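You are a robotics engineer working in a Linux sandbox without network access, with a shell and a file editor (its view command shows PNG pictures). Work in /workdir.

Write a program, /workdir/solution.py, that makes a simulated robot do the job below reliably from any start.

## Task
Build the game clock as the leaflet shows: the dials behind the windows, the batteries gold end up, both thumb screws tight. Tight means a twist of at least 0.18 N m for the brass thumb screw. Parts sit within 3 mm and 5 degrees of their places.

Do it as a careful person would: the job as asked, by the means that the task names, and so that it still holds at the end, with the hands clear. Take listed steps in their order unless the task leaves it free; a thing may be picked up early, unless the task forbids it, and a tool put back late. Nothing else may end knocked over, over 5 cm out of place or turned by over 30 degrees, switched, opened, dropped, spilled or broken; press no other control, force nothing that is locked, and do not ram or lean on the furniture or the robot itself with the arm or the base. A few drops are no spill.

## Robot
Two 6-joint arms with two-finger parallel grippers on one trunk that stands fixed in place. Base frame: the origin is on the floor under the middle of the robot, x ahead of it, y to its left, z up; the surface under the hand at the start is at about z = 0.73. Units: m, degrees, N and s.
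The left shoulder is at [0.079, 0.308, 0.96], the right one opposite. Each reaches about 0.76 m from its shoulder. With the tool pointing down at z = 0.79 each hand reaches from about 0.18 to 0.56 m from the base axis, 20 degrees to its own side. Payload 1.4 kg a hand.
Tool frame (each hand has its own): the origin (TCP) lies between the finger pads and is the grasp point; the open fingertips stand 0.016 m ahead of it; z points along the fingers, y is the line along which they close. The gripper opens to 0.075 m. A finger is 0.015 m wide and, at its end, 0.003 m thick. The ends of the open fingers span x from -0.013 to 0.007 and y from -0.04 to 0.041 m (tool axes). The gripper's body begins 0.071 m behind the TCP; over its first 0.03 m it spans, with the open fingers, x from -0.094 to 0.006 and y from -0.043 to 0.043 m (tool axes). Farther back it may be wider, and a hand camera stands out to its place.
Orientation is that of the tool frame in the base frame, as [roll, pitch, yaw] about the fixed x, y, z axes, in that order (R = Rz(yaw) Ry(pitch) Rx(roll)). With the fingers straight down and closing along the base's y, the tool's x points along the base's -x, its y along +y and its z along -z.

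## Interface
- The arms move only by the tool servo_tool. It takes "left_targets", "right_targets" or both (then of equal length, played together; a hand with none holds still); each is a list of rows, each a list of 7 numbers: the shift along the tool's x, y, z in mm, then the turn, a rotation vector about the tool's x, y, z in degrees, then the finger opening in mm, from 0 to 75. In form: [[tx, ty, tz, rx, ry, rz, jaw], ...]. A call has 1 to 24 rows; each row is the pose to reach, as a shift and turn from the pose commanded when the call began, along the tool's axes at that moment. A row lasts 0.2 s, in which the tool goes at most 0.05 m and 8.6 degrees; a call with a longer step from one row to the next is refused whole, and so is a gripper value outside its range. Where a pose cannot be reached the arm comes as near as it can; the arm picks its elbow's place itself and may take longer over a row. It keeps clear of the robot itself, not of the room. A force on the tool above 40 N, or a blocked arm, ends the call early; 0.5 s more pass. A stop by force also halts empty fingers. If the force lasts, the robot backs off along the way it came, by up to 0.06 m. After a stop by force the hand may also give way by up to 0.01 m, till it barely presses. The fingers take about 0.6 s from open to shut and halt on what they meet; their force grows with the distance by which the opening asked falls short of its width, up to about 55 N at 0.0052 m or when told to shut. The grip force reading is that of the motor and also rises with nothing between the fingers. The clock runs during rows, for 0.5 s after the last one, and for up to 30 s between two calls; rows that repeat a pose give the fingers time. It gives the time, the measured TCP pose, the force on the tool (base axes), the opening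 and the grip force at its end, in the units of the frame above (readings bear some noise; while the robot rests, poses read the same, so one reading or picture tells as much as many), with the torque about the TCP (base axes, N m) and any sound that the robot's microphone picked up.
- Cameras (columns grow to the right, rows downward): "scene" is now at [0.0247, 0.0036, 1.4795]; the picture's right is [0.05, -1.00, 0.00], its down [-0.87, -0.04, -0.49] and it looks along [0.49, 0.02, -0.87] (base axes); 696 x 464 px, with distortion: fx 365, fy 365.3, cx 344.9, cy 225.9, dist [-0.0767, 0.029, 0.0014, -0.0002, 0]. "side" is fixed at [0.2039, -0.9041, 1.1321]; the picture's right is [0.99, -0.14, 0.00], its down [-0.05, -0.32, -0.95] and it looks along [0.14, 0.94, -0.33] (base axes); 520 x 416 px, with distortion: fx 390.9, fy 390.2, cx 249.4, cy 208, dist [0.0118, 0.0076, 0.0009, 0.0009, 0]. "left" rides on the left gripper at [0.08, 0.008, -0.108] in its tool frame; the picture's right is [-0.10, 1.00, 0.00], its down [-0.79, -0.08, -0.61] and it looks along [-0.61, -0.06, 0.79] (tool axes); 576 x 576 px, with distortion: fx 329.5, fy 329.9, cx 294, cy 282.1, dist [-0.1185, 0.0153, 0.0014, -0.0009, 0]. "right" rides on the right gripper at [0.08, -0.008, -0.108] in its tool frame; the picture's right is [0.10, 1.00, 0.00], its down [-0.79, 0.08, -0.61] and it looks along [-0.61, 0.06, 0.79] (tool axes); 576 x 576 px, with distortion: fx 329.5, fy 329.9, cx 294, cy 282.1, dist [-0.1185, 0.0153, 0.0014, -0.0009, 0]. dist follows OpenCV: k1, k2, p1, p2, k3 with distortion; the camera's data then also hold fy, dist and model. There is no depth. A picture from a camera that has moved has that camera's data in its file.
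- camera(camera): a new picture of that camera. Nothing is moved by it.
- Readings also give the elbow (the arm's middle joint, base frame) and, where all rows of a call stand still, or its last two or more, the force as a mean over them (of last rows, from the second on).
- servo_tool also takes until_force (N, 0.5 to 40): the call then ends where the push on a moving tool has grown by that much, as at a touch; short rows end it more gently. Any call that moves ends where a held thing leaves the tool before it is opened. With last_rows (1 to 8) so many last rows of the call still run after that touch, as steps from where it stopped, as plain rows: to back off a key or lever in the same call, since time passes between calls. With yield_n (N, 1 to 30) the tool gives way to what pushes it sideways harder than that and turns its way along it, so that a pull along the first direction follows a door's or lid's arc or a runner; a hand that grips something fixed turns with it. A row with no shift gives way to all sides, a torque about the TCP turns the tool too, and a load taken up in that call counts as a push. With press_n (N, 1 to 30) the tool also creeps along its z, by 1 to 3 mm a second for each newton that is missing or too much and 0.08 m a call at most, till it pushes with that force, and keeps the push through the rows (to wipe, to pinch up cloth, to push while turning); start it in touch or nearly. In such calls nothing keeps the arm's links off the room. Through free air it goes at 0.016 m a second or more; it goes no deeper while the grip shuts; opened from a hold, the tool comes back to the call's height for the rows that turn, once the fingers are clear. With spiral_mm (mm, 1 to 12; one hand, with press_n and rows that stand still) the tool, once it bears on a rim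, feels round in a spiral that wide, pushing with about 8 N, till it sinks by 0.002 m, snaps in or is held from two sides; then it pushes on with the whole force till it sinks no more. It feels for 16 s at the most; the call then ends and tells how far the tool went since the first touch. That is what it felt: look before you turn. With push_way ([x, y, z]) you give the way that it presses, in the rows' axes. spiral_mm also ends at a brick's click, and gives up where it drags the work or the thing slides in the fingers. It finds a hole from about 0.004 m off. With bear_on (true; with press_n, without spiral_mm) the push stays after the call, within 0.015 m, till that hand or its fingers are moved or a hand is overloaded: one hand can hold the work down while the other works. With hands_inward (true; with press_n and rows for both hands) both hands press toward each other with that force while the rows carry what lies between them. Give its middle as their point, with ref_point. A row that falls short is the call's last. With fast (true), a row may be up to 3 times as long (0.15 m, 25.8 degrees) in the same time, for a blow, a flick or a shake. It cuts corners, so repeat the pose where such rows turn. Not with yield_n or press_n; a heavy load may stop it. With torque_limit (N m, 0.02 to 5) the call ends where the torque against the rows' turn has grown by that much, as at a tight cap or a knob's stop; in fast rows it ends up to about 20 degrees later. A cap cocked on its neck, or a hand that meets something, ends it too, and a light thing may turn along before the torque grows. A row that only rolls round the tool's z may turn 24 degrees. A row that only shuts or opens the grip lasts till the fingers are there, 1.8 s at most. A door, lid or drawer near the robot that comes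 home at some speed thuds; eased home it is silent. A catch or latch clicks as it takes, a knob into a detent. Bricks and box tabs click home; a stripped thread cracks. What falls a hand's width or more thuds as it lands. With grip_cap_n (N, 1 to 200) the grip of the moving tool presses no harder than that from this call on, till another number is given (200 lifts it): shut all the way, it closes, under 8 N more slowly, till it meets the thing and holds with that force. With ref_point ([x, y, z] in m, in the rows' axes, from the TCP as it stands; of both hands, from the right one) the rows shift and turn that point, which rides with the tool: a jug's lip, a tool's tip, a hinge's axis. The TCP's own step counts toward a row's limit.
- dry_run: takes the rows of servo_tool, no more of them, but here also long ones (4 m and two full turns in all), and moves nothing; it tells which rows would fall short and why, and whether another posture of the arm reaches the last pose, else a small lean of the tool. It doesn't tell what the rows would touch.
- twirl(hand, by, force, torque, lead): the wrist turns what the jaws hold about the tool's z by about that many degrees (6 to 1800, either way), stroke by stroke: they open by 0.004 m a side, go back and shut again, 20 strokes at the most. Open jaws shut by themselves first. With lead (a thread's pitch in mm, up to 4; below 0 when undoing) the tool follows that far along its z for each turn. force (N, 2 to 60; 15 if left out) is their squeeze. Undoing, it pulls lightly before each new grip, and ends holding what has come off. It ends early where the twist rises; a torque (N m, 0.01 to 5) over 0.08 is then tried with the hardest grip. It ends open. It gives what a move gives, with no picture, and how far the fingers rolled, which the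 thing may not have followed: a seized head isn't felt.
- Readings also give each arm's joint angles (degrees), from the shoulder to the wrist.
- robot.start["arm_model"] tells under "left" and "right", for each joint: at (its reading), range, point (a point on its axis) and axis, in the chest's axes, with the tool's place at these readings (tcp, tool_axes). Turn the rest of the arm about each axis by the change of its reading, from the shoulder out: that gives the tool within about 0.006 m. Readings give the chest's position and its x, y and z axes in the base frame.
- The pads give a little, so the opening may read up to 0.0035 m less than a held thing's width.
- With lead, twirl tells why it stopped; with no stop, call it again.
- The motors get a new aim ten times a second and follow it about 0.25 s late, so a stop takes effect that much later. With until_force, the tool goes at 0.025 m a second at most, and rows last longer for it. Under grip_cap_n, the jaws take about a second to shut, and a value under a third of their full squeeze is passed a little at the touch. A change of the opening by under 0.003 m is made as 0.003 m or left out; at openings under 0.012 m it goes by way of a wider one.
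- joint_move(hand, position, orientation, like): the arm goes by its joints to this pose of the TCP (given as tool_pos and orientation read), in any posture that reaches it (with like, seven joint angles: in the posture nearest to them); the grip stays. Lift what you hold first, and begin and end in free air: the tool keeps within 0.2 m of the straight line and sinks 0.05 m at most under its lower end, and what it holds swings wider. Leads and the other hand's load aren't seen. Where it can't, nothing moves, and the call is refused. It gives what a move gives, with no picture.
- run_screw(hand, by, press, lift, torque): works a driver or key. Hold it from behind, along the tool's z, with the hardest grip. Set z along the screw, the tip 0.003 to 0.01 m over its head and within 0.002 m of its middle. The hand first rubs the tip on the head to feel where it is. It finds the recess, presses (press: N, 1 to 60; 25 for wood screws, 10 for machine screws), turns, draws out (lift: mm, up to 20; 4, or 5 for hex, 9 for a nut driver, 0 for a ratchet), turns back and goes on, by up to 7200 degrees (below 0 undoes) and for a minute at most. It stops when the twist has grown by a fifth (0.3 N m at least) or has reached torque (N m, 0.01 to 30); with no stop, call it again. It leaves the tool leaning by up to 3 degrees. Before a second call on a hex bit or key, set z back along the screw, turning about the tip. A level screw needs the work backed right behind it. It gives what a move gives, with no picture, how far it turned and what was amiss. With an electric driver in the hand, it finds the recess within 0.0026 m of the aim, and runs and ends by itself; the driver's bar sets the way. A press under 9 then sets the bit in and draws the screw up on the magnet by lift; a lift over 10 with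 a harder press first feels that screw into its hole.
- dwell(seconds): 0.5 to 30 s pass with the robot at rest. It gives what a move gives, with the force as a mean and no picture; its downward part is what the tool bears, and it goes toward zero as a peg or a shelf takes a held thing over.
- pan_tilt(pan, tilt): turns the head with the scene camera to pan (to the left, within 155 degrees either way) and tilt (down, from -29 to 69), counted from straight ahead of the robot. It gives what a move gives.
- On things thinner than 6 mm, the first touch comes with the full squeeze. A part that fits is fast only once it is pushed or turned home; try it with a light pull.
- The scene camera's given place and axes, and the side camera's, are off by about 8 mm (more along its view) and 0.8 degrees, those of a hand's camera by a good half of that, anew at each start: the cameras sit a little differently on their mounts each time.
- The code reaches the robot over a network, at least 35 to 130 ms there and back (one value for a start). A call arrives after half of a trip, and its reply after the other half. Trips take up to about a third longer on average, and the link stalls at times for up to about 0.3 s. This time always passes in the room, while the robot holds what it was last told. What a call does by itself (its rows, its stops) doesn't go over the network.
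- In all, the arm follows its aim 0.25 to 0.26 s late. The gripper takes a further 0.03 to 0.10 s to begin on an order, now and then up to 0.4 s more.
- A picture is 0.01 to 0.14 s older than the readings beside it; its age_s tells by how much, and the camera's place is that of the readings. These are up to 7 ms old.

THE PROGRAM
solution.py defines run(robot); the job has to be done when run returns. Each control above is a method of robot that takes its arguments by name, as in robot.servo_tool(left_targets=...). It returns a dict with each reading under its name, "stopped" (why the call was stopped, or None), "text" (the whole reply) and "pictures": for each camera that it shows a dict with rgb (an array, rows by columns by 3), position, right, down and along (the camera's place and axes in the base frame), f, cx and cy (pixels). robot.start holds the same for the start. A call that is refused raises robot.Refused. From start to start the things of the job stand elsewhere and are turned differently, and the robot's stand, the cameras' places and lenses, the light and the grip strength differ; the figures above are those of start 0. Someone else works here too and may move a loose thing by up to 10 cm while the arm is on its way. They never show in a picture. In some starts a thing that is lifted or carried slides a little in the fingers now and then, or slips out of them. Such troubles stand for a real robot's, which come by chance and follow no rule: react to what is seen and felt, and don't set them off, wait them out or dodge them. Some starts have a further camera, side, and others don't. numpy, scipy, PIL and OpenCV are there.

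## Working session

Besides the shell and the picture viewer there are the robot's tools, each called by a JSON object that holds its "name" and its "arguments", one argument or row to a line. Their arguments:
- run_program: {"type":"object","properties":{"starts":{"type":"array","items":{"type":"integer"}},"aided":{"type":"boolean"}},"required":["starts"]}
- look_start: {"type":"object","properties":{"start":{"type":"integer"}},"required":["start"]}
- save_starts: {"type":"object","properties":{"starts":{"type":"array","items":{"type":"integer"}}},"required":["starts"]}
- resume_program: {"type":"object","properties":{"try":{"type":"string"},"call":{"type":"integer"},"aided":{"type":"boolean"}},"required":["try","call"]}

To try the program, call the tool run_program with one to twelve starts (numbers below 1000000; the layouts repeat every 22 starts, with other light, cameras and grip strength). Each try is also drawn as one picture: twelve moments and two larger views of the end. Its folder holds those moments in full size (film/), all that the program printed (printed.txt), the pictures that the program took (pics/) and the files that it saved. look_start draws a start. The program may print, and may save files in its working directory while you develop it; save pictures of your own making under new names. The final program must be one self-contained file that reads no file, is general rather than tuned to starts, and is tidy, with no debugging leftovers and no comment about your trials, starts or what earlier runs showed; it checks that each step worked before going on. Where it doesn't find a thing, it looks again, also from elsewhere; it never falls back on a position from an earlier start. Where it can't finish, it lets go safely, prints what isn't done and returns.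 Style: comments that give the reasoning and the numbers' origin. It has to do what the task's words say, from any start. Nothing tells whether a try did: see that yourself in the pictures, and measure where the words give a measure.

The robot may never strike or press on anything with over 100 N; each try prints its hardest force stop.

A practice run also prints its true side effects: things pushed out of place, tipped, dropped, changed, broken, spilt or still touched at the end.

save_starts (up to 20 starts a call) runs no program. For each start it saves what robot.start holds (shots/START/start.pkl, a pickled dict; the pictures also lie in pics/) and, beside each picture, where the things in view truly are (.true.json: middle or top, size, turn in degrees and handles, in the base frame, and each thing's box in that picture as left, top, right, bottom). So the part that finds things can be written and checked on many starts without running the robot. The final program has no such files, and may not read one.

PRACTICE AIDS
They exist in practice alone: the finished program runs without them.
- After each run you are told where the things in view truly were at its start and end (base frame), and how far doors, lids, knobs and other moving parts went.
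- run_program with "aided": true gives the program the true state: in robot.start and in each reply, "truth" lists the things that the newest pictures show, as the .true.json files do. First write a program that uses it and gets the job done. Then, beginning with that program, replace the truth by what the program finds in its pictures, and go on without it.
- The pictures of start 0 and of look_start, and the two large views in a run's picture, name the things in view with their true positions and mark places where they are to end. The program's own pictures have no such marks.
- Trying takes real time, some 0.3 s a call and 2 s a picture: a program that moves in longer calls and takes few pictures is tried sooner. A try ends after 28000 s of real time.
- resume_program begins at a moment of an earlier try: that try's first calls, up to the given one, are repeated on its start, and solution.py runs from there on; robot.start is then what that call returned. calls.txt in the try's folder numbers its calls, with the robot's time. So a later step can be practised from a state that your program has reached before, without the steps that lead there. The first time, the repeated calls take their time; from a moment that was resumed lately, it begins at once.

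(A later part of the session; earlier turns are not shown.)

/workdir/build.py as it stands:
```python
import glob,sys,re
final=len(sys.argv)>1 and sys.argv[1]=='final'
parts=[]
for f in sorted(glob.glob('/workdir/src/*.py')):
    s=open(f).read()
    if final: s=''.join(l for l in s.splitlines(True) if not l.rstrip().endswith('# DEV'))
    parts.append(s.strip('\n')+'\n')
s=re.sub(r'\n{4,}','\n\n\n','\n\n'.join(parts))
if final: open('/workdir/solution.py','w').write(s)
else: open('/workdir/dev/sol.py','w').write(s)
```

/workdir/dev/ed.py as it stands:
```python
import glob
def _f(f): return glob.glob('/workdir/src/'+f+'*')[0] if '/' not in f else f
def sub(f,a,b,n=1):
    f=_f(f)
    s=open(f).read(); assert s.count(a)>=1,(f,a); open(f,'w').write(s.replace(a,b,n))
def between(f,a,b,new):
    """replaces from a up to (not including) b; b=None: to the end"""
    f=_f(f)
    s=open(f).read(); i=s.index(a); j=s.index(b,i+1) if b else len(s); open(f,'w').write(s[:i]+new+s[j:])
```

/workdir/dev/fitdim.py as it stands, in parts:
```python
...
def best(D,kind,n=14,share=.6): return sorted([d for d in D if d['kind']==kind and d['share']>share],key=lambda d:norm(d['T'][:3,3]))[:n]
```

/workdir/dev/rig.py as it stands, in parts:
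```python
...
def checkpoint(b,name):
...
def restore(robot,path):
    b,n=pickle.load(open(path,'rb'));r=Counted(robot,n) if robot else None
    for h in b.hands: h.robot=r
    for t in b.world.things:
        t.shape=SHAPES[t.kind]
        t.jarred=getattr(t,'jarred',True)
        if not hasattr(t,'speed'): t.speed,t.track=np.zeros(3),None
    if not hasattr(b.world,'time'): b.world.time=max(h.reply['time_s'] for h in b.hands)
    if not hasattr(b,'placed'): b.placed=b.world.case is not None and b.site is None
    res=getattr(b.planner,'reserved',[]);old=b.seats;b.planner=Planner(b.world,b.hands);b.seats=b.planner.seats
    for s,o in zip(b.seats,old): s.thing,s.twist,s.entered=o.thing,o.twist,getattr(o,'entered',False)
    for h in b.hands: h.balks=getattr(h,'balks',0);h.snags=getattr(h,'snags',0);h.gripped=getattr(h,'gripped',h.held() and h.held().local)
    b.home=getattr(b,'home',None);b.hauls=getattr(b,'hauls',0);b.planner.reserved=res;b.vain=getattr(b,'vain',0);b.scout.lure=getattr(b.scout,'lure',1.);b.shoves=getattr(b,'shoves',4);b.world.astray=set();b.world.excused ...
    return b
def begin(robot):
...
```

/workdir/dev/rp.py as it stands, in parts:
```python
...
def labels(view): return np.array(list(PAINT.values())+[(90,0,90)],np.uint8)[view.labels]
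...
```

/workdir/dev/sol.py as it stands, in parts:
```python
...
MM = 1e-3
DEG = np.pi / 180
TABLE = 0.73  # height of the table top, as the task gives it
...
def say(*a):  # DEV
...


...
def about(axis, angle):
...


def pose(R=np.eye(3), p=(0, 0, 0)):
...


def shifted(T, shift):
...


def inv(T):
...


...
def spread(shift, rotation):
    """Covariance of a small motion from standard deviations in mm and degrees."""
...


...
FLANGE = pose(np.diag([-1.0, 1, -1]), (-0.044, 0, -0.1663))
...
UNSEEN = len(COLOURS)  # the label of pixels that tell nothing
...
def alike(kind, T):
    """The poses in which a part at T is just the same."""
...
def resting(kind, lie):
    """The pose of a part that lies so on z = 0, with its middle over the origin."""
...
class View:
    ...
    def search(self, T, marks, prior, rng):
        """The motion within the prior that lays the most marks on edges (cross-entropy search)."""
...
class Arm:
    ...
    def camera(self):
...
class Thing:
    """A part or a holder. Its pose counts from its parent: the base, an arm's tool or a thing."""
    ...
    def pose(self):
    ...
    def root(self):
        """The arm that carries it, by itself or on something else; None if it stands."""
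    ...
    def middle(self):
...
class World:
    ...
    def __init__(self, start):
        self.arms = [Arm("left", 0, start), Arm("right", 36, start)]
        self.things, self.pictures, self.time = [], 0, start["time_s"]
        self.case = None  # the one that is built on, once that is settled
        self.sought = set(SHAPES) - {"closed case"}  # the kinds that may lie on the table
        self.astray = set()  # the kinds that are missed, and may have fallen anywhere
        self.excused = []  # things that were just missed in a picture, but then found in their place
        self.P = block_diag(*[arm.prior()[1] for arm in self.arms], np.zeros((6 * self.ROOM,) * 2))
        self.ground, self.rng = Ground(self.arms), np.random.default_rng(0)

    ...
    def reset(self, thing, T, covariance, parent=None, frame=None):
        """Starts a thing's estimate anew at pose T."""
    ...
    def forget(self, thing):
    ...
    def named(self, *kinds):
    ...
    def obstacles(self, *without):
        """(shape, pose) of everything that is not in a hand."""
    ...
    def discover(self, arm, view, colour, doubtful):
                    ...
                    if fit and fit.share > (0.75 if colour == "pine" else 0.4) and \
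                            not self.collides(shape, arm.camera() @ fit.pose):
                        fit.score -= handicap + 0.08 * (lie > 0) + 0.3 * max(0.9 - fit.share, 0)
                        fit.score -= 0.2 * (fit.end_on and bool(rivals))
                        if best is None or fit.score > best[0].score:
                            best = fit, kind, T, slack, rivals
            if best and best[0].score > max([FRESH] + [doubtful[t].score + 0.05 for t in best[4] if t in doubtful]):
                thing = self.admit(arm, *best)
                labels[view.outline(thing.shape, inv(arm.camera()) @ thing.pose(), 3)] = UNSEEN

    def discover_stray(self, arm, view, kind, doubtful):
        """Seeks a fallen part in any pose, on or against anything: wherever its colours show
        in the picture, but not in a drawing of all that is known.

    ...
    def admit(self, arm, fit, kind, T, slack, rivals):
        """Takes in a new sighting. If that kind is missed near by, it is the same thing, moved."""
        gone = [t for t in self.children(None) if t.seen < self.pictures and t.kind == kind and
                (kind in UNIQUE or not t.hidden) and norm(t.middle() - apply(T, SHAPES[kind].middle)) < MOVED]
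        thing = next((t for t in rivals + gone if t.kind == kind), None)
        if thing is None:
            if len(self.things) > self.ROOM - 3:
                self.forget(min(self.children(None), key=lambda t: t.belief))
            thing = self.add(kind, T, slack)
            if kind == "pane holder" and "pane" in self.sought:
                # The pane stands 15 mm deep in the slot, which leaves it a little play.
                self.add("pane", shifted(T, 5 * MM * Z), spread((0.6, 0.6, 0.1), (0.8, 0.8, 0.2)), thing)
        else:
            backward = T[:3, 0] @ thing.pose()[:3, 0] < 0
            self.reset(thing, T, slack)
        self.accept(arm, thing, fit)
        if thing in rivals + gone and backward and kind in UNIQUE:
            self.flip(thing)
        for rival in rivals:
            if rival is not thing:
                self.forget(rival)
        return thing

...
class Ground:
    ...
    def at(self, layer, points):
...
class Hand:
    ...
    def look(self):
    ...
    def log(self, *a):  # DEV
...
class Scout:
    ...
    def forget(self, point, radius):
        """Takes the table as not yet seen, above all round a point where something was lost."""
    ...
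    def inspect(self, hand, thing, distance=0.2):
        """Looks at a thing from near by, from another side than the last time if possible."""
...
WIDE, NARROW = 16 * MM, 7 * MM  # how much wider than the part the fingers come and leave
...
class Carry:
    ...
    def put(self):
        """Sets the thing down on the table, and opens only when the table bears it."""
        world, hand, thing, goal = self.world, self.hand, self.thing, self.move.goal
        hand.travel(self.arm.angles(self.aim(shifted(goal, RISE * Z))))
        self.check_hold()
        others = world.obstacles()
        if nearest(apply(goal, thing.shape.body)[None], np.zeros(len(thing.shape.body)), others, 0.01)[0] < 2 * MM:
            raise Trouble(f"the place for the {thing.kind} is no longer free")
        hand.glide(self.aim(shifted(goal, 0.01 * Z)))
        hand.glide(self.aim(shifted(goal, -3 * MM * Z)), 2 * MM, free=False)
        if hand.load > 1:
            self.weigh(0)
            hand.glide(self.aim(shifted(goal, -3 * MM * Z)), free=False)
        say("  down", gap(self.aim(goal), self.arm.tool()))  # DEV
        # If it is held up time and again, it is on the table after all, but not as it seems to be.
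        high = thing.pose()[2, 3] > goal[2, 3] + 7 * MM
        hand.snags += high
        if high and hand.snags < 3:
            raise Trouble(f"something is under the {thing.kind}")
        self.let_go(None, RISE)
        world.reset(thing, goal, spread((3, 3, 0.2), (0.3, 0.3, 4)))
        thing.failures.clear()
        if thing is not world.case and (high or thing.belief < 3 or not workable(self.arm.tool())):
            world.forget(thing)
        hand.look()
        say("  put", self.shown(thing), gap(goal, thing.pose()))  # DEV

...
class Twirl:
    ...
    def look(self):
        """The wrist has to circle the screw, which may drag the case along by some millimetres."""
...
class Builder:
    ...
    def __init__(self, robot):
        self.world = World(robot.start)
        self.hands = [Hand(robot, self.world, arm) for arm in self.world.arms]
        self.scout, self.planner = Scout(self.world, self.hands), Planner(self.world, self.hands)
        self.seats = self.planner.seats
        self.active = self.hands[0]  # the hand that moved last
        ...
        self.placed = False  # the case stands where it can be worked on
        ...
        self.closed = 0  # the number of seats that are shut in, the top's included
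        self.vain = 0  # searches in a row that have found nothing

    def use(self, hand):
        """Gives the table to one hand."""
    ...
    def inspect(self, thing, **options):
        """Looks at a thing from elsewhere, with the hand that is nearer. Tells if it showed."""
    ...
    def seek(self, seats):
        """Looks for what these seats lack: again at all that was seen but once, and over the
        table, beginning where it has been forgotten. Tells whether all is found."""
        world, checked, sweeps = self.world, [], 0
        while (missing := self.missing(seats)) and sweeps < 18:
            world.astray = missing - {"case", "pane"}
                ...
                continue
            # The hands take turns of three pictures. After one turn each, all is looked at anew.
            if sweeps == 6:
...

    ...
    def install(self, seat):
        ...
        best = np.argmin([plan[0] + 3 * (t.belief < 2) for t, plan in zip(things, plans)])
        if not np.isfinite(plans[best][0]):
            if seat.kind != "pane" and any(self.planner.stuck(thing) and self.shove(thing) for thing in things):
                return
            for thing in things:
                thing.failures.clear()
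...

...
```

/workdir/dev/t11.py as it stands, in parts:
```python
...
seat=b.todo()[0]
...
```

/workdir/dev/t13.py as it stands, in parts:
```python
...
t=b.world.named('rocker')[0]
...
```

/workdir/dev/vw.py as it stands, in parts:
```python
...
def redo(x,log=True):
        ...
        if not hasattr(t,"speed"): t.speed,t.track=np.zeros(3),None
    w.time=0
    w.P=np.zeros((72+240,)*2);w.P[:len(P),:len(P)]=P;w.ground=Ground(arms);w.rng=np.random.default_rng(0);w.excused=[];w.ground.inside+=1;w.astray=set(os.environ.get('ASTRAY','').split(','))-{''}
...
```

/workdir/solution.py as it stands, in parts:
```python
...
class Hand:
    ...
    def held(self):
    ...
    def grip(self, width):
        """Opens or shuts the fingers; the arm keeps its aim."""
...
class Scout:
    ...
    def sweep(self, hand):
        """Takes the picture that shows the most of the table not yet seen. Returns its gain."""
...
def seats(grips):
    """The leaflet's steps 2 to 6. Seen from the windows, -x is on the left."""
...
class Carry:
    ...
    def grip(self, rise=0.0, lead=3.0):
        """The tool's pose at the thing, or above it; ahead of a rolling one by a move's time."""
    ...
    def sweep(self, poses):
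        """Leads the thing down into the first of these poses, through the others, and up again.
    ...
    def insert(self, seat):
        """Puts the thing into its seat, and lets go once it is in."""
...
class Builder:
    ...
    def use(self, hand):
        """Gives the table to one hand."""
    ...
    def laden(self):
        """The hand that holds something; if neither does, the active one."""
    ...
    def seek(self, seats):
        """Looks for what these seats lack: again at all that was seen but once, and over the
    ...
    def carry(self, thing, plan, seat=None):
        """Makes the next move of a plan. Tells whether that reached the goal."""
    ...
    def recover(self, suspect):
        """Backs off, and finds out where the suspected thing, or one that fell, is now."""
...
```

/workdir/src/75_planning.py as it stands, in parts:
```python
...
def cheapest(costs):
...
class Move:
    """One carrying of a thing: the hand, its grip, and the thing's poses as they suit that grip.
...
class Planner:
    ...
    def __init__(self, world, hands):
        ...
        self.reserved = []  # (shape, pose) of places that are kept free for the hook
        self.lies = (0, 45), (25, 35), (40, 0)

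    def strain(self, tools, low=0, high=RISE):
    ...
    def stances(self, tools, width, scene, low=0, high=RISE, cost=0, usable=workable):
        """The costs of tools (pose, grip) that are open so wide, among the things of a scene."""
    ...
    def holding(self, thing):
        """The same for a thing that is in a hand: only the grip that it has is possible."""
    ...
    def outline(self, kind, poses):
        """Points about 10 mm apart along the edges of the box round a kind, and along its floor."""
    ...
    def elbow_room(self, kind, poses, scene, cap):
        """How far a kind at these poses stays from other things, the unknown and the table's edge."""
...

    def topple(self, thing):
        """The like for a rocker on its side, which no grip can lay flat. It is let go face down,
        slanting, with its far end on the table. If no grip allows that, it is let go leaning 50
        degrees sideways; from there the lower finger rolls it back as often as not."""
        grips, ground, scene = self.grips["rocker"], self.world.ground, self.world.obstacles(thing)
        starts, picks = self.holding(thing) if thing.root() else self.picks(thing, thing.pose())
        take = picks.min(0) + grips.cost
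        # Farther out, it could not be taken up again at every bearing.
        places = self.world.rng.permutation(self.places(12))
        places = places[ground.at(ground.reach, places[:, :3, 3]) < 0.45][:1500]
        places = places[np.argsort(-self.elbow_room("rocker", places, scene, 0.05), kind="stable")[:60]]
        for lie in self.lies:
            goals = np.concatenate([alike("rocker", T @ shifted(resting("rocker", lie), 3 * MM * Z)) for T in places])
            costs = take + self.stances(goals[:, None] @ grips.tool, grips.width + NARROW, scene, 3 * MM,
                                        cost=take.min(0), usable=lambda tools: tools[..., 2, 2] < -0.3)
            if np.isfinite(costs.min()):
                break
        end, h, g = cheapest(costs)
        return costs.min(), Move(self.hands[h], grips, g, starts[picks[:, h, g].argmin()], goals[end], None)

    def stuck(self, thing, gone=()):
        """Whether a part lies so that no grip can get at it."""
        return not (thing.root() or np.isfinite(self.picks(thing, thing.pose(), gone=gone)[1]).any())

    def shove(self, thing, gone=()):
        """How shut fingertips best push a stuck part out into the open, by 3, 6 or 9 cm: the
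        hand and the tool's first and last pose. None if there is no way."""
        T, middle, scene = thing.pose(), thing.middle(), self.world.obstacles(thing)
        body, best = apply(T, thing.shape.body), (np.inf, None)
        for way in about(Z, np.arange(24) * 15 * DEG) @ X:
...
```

```bash
cd /workdir/dev; cat > p1.py <<'E'
from ed import *
sub('75','''        self.lies = (0, 45), (25, 35), (40, 0)
''','')
between('75','    def topple(self, thing):','    def stuck(self','''    def topple(self, thing):
        """The like for a rocker on its side, which no grip can lay flat. It is let go face down,
        slanting, with its far end on the table. If no grip allows that, it is let go leaning 50
        degrees sideways; it falls over from 33 degrees on, unless the lower finger rolls it back."""
        grips, ground, scene = self.grips["rocker"], self.world.ground, self.world.obstacles(thing)
        starts, picks = self.holding(thing) if thing.root() else self.picks(thing, thing.pose())
        take = picks.min(0) + grips.cost
        # Farther out, it could not be taken up again at every bearing.
        places = self.world.rng.permutation(self.places(12))
        places = places[(ground.at(ground.reach, places[:, :3, 3]) < 0.48) & (places[:, 0, 3] > 0.3)][:1500]
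        places = places[np.argsort(-self.elbow_room("rocker", places, scene, 0.04), kind="stable")[:100]]

        def usable(tools):
            # The hand lies low and is drawn out backward, so its wrist needs room before the stand.
            return (tools[..., 2, 2] < -0.3) & ((tools @ inv(FLANGE))[..., 0, 3] > 0.26)

        for lie in (0, 45), (12, 45), (25, 35), (40, 0):
            goals = np.concatenate([alike("rocker", T @ shifted(resting("rocker", lie), 3 * MM * Z)) for T in places])
            costs = take + self.stances(goals[:, None] @ grips.tool, grips.width + NARROW, scene, 3 * MM,
                                        cost=take.min(0), usable=usable)
            for h, hand in enumerate(self.hands):
                # An arm that reaches far across comes down on the stand with its elbow.
                costs[np.abs(goals[:, 1, 3] - hand.arm.base[1, 3]) > 0.4, h] = np.inf
            if np.isfinite(costs.min()):
                break
        end, h, g = cheapest(costs)
        return costs.min(), Move(self.hands[h], grips, g, starts[picks[:, h, g].argmin()], goals[end], None)

''')
sub('50','''        self.excused = []  # things that were''','''        self.hints = {}  # for a kind: the score and pose of the best guess at it that fell short
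        self.excused = []  # things that were''')
sub('50','''                labels[view.outline(thing.shape, inv(arm.camera()) @ thing.pose(), 3)] = UNSEEN

    def discover_stray''','''                labels[view.outline(thing.shape, inv(arm.camera()) @ thing.pose(), 3)] = UNSEEN
            elif best and not best[4] and best[0].score > self.hints.get(best[1], [0])[0]:
                self.hints[best[1]] = best[0].score, best[2]

    def discover_stray''')
sub('50','''        thing = next((t for t in rivals + gone if t.kind == kind), None)
''','''        thing = next((t for t in rivals + gone if t.kind == kind), None)
        self.hints.pop(kind, None)
''')
sub('80','''            world.forget(thing)
        hand.look()
        say("  put"''','''            # It may have tipped either way, so it has to be made out anew.
            world.forget(thing)
            world.hints[thing.kind] = 1, goal
        hand.look()
        say("  put"''')
sub('85','''        """Looks for what these seats lack: again at all that was seen but once, and over the
        table, beginning where it has been forgotten. Tells whether all is found."""
        world, checked, sweeps = self.world, [], 0
''','''        """Looks for what these seats lack: again at all that was seen but once or only guessed,
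        and over the table, beginning where it has been forgotten. Tells whether all is found."""
        world, checked, guessed, sweeps = self.world, [], 0, 0
''')
sub('85','''            # The hands take turns of three pictures.''','''            if (kinds := sorted(world.astray & set(world.hints))) and guessed < 2 + sweeps // 2:
                guessed += 1
                say("hint", kinds[0], world.hints[kinds[0]][0], world.hints[kinds[0]][1][:3, 3] / MM)  # DEV
                self.inspect(Thing(kinds[0], 0, world.hints.pop(kinds[0])[1]))
                continue
            # The hands take turns of three pictures.''')
sub('85','''        self.vain = 0  # searches in a row that have found nothing
''','''        self.vain = 0  # searches in a row that have found nothing
        self.dead_ends = 0  # plans in a row that have found no way for a part
''')
sub('85','''        if not np.isfinite(plans[best][0]):
            if seat.kind != "pane" and any(self.planner.stuck(thing) and self.shove(thing) for thing in things):
                return
''','''        self.dead_ends = 0 if np.isfinite(plans[best][0]) else self.dead_ends + 1
        if self.dead_ends:
            # A part that can be gripped, but in no way that leads on, may lie better after a shove.
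            stuck = [t for t in things if self.planner.stuck(t) or self.dead_ends > 2 and not t.root()]
            if seat.kind != "pane" and any(self.shove(thing) for thing in stuck):
                return
''')
E
python p1.py; sed -i "s/b.home=getattr(b,'home',None);/b.dead_ends=getattr(b,'dead_ends',0);b.world.hints=getattr(b.world,'hints',{});b.home=getattr(b,'home',None);/" rig.py; sed -i "s/w.time=0$/w.time=0;w.hints={}/" vw.py; cd ..; python build.py; cd dev; cat t12.py t13.py; timeout 250 python t12.py | tail
```

```text
exec(open('t11.py').read().replace(';inventory(b)',''))
place(about(Z,-94*DEG)@about(X,-68*DEG),(0.495,0.289,0.758))
g=p.grips['movement']
poses,costs=p.picks(m,m.pose())
for v,h,k in np.argwhere(np.isfinite(costs)):
    print(h,k,g.width[k],'tool z in part',g.tool[k][:3,2],'x',g.tool[k][:3,0],'world z',(poses[v]@g.tool[k])[:3,2],'%.1f'%costs[v,h,k])
P,rough,fees=p.stopovers(m,w.obstacles(m))
take=costs.min(0)+g.cost
goals,puts=p.puts(m,seat,w.case.pose());onward=puts.min(0)
print('onward',np.isfinite(onward).sum(), 'stops',len(P), np.isfinite((take+rough).min((1,2))).sum())
ok=np.isfinite((take+rough).min((1,2)))
print(np.unique(np.round(P[ok][:,2,:3],1),axis=0,return_counts=True))
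for _ in range(3):
    rest = fees + (rough + g.cost + onward).min((1, 2))
    onward = np.minimum(onward, (rough + rest[:, None, None]).min(0))
    print(np.isfinite(onward).sum(),np.isfinite(rest[ok]).sum())
total = (take + rough).min((1, 2)) + rest
for i in np.argsort(total)[:60:6]:
    stops,there=p.picks(m,P[i])
    print('%.1f'%total[i],P[i][:3,3],P[i][2,:3],np.isfinite(there).sum(),(take+there).min(),(there+g.cost+onward).min())
for lie in LIES['movement']:
  for yaw in (0,90,180,270):
    T=pose(about(Z,yaw*DEG),(0.42,0.40,TABLE))@resting('movement',lie);print(lie,yaw,(take+p.picks(m,T)[1]).min())
sh=p.shove(m);print(sh[0].arm.name,sh[1],sh[2])
import os; os.environ['OMP_NUM_THREADS']='1'; os.environ['OPENBLAS_NUM_THREADS']='1'
from rig import *
import re
def show(b):
    t=b.world.named('rocker')[0];T=t.pose();print(np.round(t.middle(),3),np.round(T[:3,0],2),np.round(T[2,:3],2))
    for s in (25,35,45):
        b.planner.slant=s;t0=time.time()
        c,m=b.planner.topple(t)
        print('  ',s,'cost %.1f'%c,m.hand.arm.name,'pinch',np.round(apply(m.tool,PAD*Z)*1000),'pick z',np.round((m.start@m.tool)[:3,2],2),'put z',np.round((m.goal@m.tool)[:3,2],2),'goal',np.round(m.goal[2,:3],2),np.round((m.goal@m.tool)[:3,3],3),'t %.1f'%(time.time()-t0))
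for run in ('057_start231','053_start209'):
    L=[l for l in open(f'../runs/{run}/log.txt') if l.startswith('== the rocker')]
    for l in L[:-1]:
        n=re.search(r'call (\d+)',l).group(1);print(run,n)
        b=restore(None,f'../runs/{run}/c{n}.pkl');show(b)
t=b.world.named('rocker')[0]
for yaw in (0,45,90,135):
    b.world.reset(t,pose(about(Z,yaw*DEG),(0.42,0.60,TABLE))@resting('rocker',(90,0)),spread(1,1));show(b)
(0, -90) 90 inf
(0, -90) 180 inf
(0, -90) 270 inf
left [[-0.   -1.    0.    0.51]
 [-1.    0.    0.    0.34]
 [ 0.    0.   -1.    0.75]
 [ 0.    0.    0.    1.  ]] [[-0.   -1.    0.    0.5 ]
 [-1.    0.    0.    0.3 ]
 [ 0.    0.   -1.    0.75]
 [ 0.    0.    0.    1.  ]]
```

```bash
cd /workdir/dev; cat t11.py; timeout 250 python t11.py | tail -12; cat > t16.py <<'E'
import os; os.environ['OMP_NUM_THREADS']='1'; os.environ['OPENBLAS_NUM_THREADS']='1'
from rig import *
import re
def show(b):
    t=b.world.named('rocker')[0];T=t.pose();print(np.round(t.middle(),3),np.round(T[:3,0],2),np.round(T[2,:3],2))
    for s in range(2):
        t0=time.time()
        c,m=b.planner.topple(t);R=m.goal[2,:3]
        print('  cost %.1f'%c,m.hand.arm.name,'%.0f/%.0f'%(np.arctan2(abs(R[1]),abs(R[2]))/DEG,np.arcsin(abs(R[0]))/DEG),'pick z',np.round((m.start@m.tool)[:3,2],2),'put z',np.round((m.goal@m.tool)[:3,2],2),np.round((m.goal@m.tool)[:3,3],3),'t %.1f'%(time.time()-t0))
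for run in ('057_start231','053_start209'):
    L=[l for l in open(f'../runs/{run}/log.txt') if l.startswith('== the rocker')]
    for l in L[:-1]:
        n=re.search(r'call (\d+)',l).group(1);print(run,n)
        b=restore(None,f'../runs/{run}/c{n}.pkl');show(b)
t=b.world.named('rocker')[0]
for yaw in (0,45,90,135):
    b.world.reset(t,pose(about(Z,yaw*DEG),(0.42,0.60,TABLE))@resting('rocker',(90,0)),spread(1,1));show(b)
E
timeout 300 python t16.py
```

```text
import os; os.environ['OMP_NUM_THREADS']='1'; os.environ['OPENBLAS_NUM_THREADS']='1'
from rig import *
import re
L=[l for l in open('../runs/054_start221/log.txt') if l.startswith('== the movement')]
n=re.search(r'call (\d+)',L[0]).group(1)
b=restore(None,f'../runs/054_start221/c{n}.pkl');inventory(b)
w=b.world;p=b.planner
m=[t for t in w.named('movement') if t.middle()[1]>0][0]
seat=b.todo()[0]
def place(R,c):
    T=pose(R,np.array(c)-R@m.shape.middle);w.reset(m,T,spread(1,1))
def test(name):
    t0=time.time()
    poses,costs=p.picks(m,m.pose())
    g=p.grips['movement']
    ok=np.isfinite(costs).any((0,1))
    plan=p.plan(m,*p.puts(m,seat,w.case.pose()))
    print(name,'picks',ok.sum(),sorted(set(np.round(g.width[ok]*1000,1).tolist())),'plan %.1f'%plan[0],plan[1].end,plan[1].width,np.round(plan[1].goal[2,:3],2),'t %.1f'%(time.time()-t0))
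   screw 4 [340. 480. 739.] yaw -54 tilt 66
   white plunger 4 [490. -13. 749.] yaw -41 tilt 0
   black plunger 4 [449. 503. 749.] yaw -6 tilt 0
   top 4 [ 668. -348.  745.] yaw -92 tilt 0
   holder 4 [ 359. -331.  741.] yaw 90 tilt 0
   rocker rest 4 [395. -30. 736.] yaw 90 tilt 0
   movement 4 [ 437. -463.  768.] yaw 76 tilt 0
   rocker 4 [ 538. -304.  734.] yaw -114 tilt 0
   battery 4 [ 348. -138.  755.] yaw 3 tilt 0
   screw 4 [ 399. -157.  738.] yaw 74 tilt 66
   movement 4 [461. 305. 768.] yaw -104 tilt 0
   case 4 [311.  39. 783.] yaw -90 tilt 0
057_start231 257
[0.35 0.28 0.74] [-0.9  -0.43 -0.04] [-0.04  1.    0.09]
  cost 5.1 left 0/45 pick z [-0.45 -0.13 -0.88] put z [ 0.93  0.13 -0.35] [0.41 0.57 0.77] t 1.0
  cost 5.2 left 0/45 pick z [-0.45 -0.13 -0.88] put z [ 0.35  0.87 -0.35] [0.41 0.61 0.77] t 0.9
053_start209 312
[0.35 0.28 0.74] [-0.9  -0.43 -0.04] [-0.04  0.99  0.14]
  cost 4.2 left 12/45 pick z [-0.33 -0.02 -0.94] put z [ 0.37  0.85 -0.38] [0.39 0.62 0.77] t 1.2
  cost 4.3 left 12/45 pick z [-0.33 -0.02 -0.94] put z [ 0.74  0.55 -0.38] [0.39 0.62 0.77] t 1.1
053_start209 334
[0.43 0.65 0.74] [-0.79  0.61 -0.  ] [-0.  1.  0.]
  cost 7.4 left 12/45 pick z [-0.27  0.21 -0.94] put z [ 0.85 -0.37 -0.38] [0.44 0.53 0.79] t 1.0
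  cost 4.7 left 25/35 pick z [ 0.27 -0.21 -0.94] put z [ 0.76 -0.38 -0.52] [0.48 0.22 0.77] t 3.4
[0.42 0.6  0.74] [1. 0. 0.] [0. 1. 0.]
  cost 4.5 left 0/45 pick z [ 0.77 -0.   -0.64] put z [ 0.54 -0.64 -0.54] [0.48 0.19 0.8 ] t 2.4
  cost 4.6 left 0/45 pick z [ 0.77 -0.   -0.64] put z [ 0.15  0.83 -0.54] [0.35 0.6  0.8 ] t 1.8
[0.42 0.6  0.74] [0.71 0.71 0.  ] [0. 1. 0.]
  cost 4.8 left 0/45 pick z [ 0.45  0.45 -0.77] put z [ 0.45 -0.77 -0.45] [0.44 0.23 0.79] t 1.7
  cost 4.4 left 0/45 pick z [ 0.45  0.45 -0.77] put z [ 0.89  0.01 -0.45] [0.44 0.55 0.79] t 1.6
[0.42 0.6  0.74] [0. 1. 0.] [0. 1. 0.]
  cost 4.7 left 0/45 pick z [ 0.    0.77 -0.64] put z [ 0.54 -0.64 -0.54] [0.51 0.17 0.77] t 2.1
  cost 4.4 left 0/45 pick z [ 0.    0.64 -0.77] put z [ 0.89  0.01 -0.45] [0.44 0.55 0.79] t 2.1
[0.42 0.6  0.74] [-0.71  0.71  0.  ] [0. 1. 0.]
  cost 4.5 left 0/45 pick z [-0.35  0.35 -0.87] put z [ 0.35  0.87 -0.35] [0.41 0.61 0.77] t 2.9
  cost 4.4 left 0/45 pick z [-0.35  0.35 -0.87] put z [ 0.93  0.13 -0.35] [0.41 0.57 0.77] t 3.0
```

```bash
cd /workdir/dev; (cat t11.py | sed 's/;inventory(b)//'; echo "place(about(Z,-94*DEG)@about(X,-68*DEG),(0.495,0.289,0.758));test('243');test('243')") > t17.py; timeout 200 python t17.py; cat > exp_topple.py <<'E'
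import os; os.environ['OMP_NUM_THREADS']='1'; os.environ['OPENBLAS_NUM_THREADS']='1'
import sys; sys.path.insert(0,'/workdir/dev')
from rig import *
@quiet
def test(robot):
    b=begin(robot)
    for h in b.hands: h.grip(0);h.look()
    hand=b.use(b.hands[0])
    for _ in range(5): b.scout.sweep(hand)
    seat=b.seats[3];last='start'
    for n in range(7):
        if not b.seek([seat]): print('The rocker is lost');break
        b.world.case=b.world.named('case')[0]
        t=b.world.named('rocker')[0]
        flat=abs(t.pose()[2,2])>0.5
        print('The',n,last,'>','FLAT' if flat else 'side',b.world.pictures)
        if n==6 or flat: break
        plan=b.planner.topple(t);R=plan[1].goal[2,:3]
        last='%.0f/%.0f'%(np.arctan2(abs(R[1]),abs(R[2]))/DEG,np.arcsin(abs(R[0]))/DEG)
        try: b.carry(t,plan)
        except Trouble as e:
            print('trouble:',e);last='trouble';b.recover(getattr(e,'thing',None))
            if b.laden().held(): break
    checkpoint(b,'end')
def run(robot): test(robot)
E
cp exp_topple.py ../solution.py
```

```text
243 picks 12 [64.0] plan 13.9 None 0.064 [ 0. -1.  0.] t 5.8
243 picks 12 [64.0] plan 13.1 None 0.064 [ 0. -1.  0.] t 6.4
```

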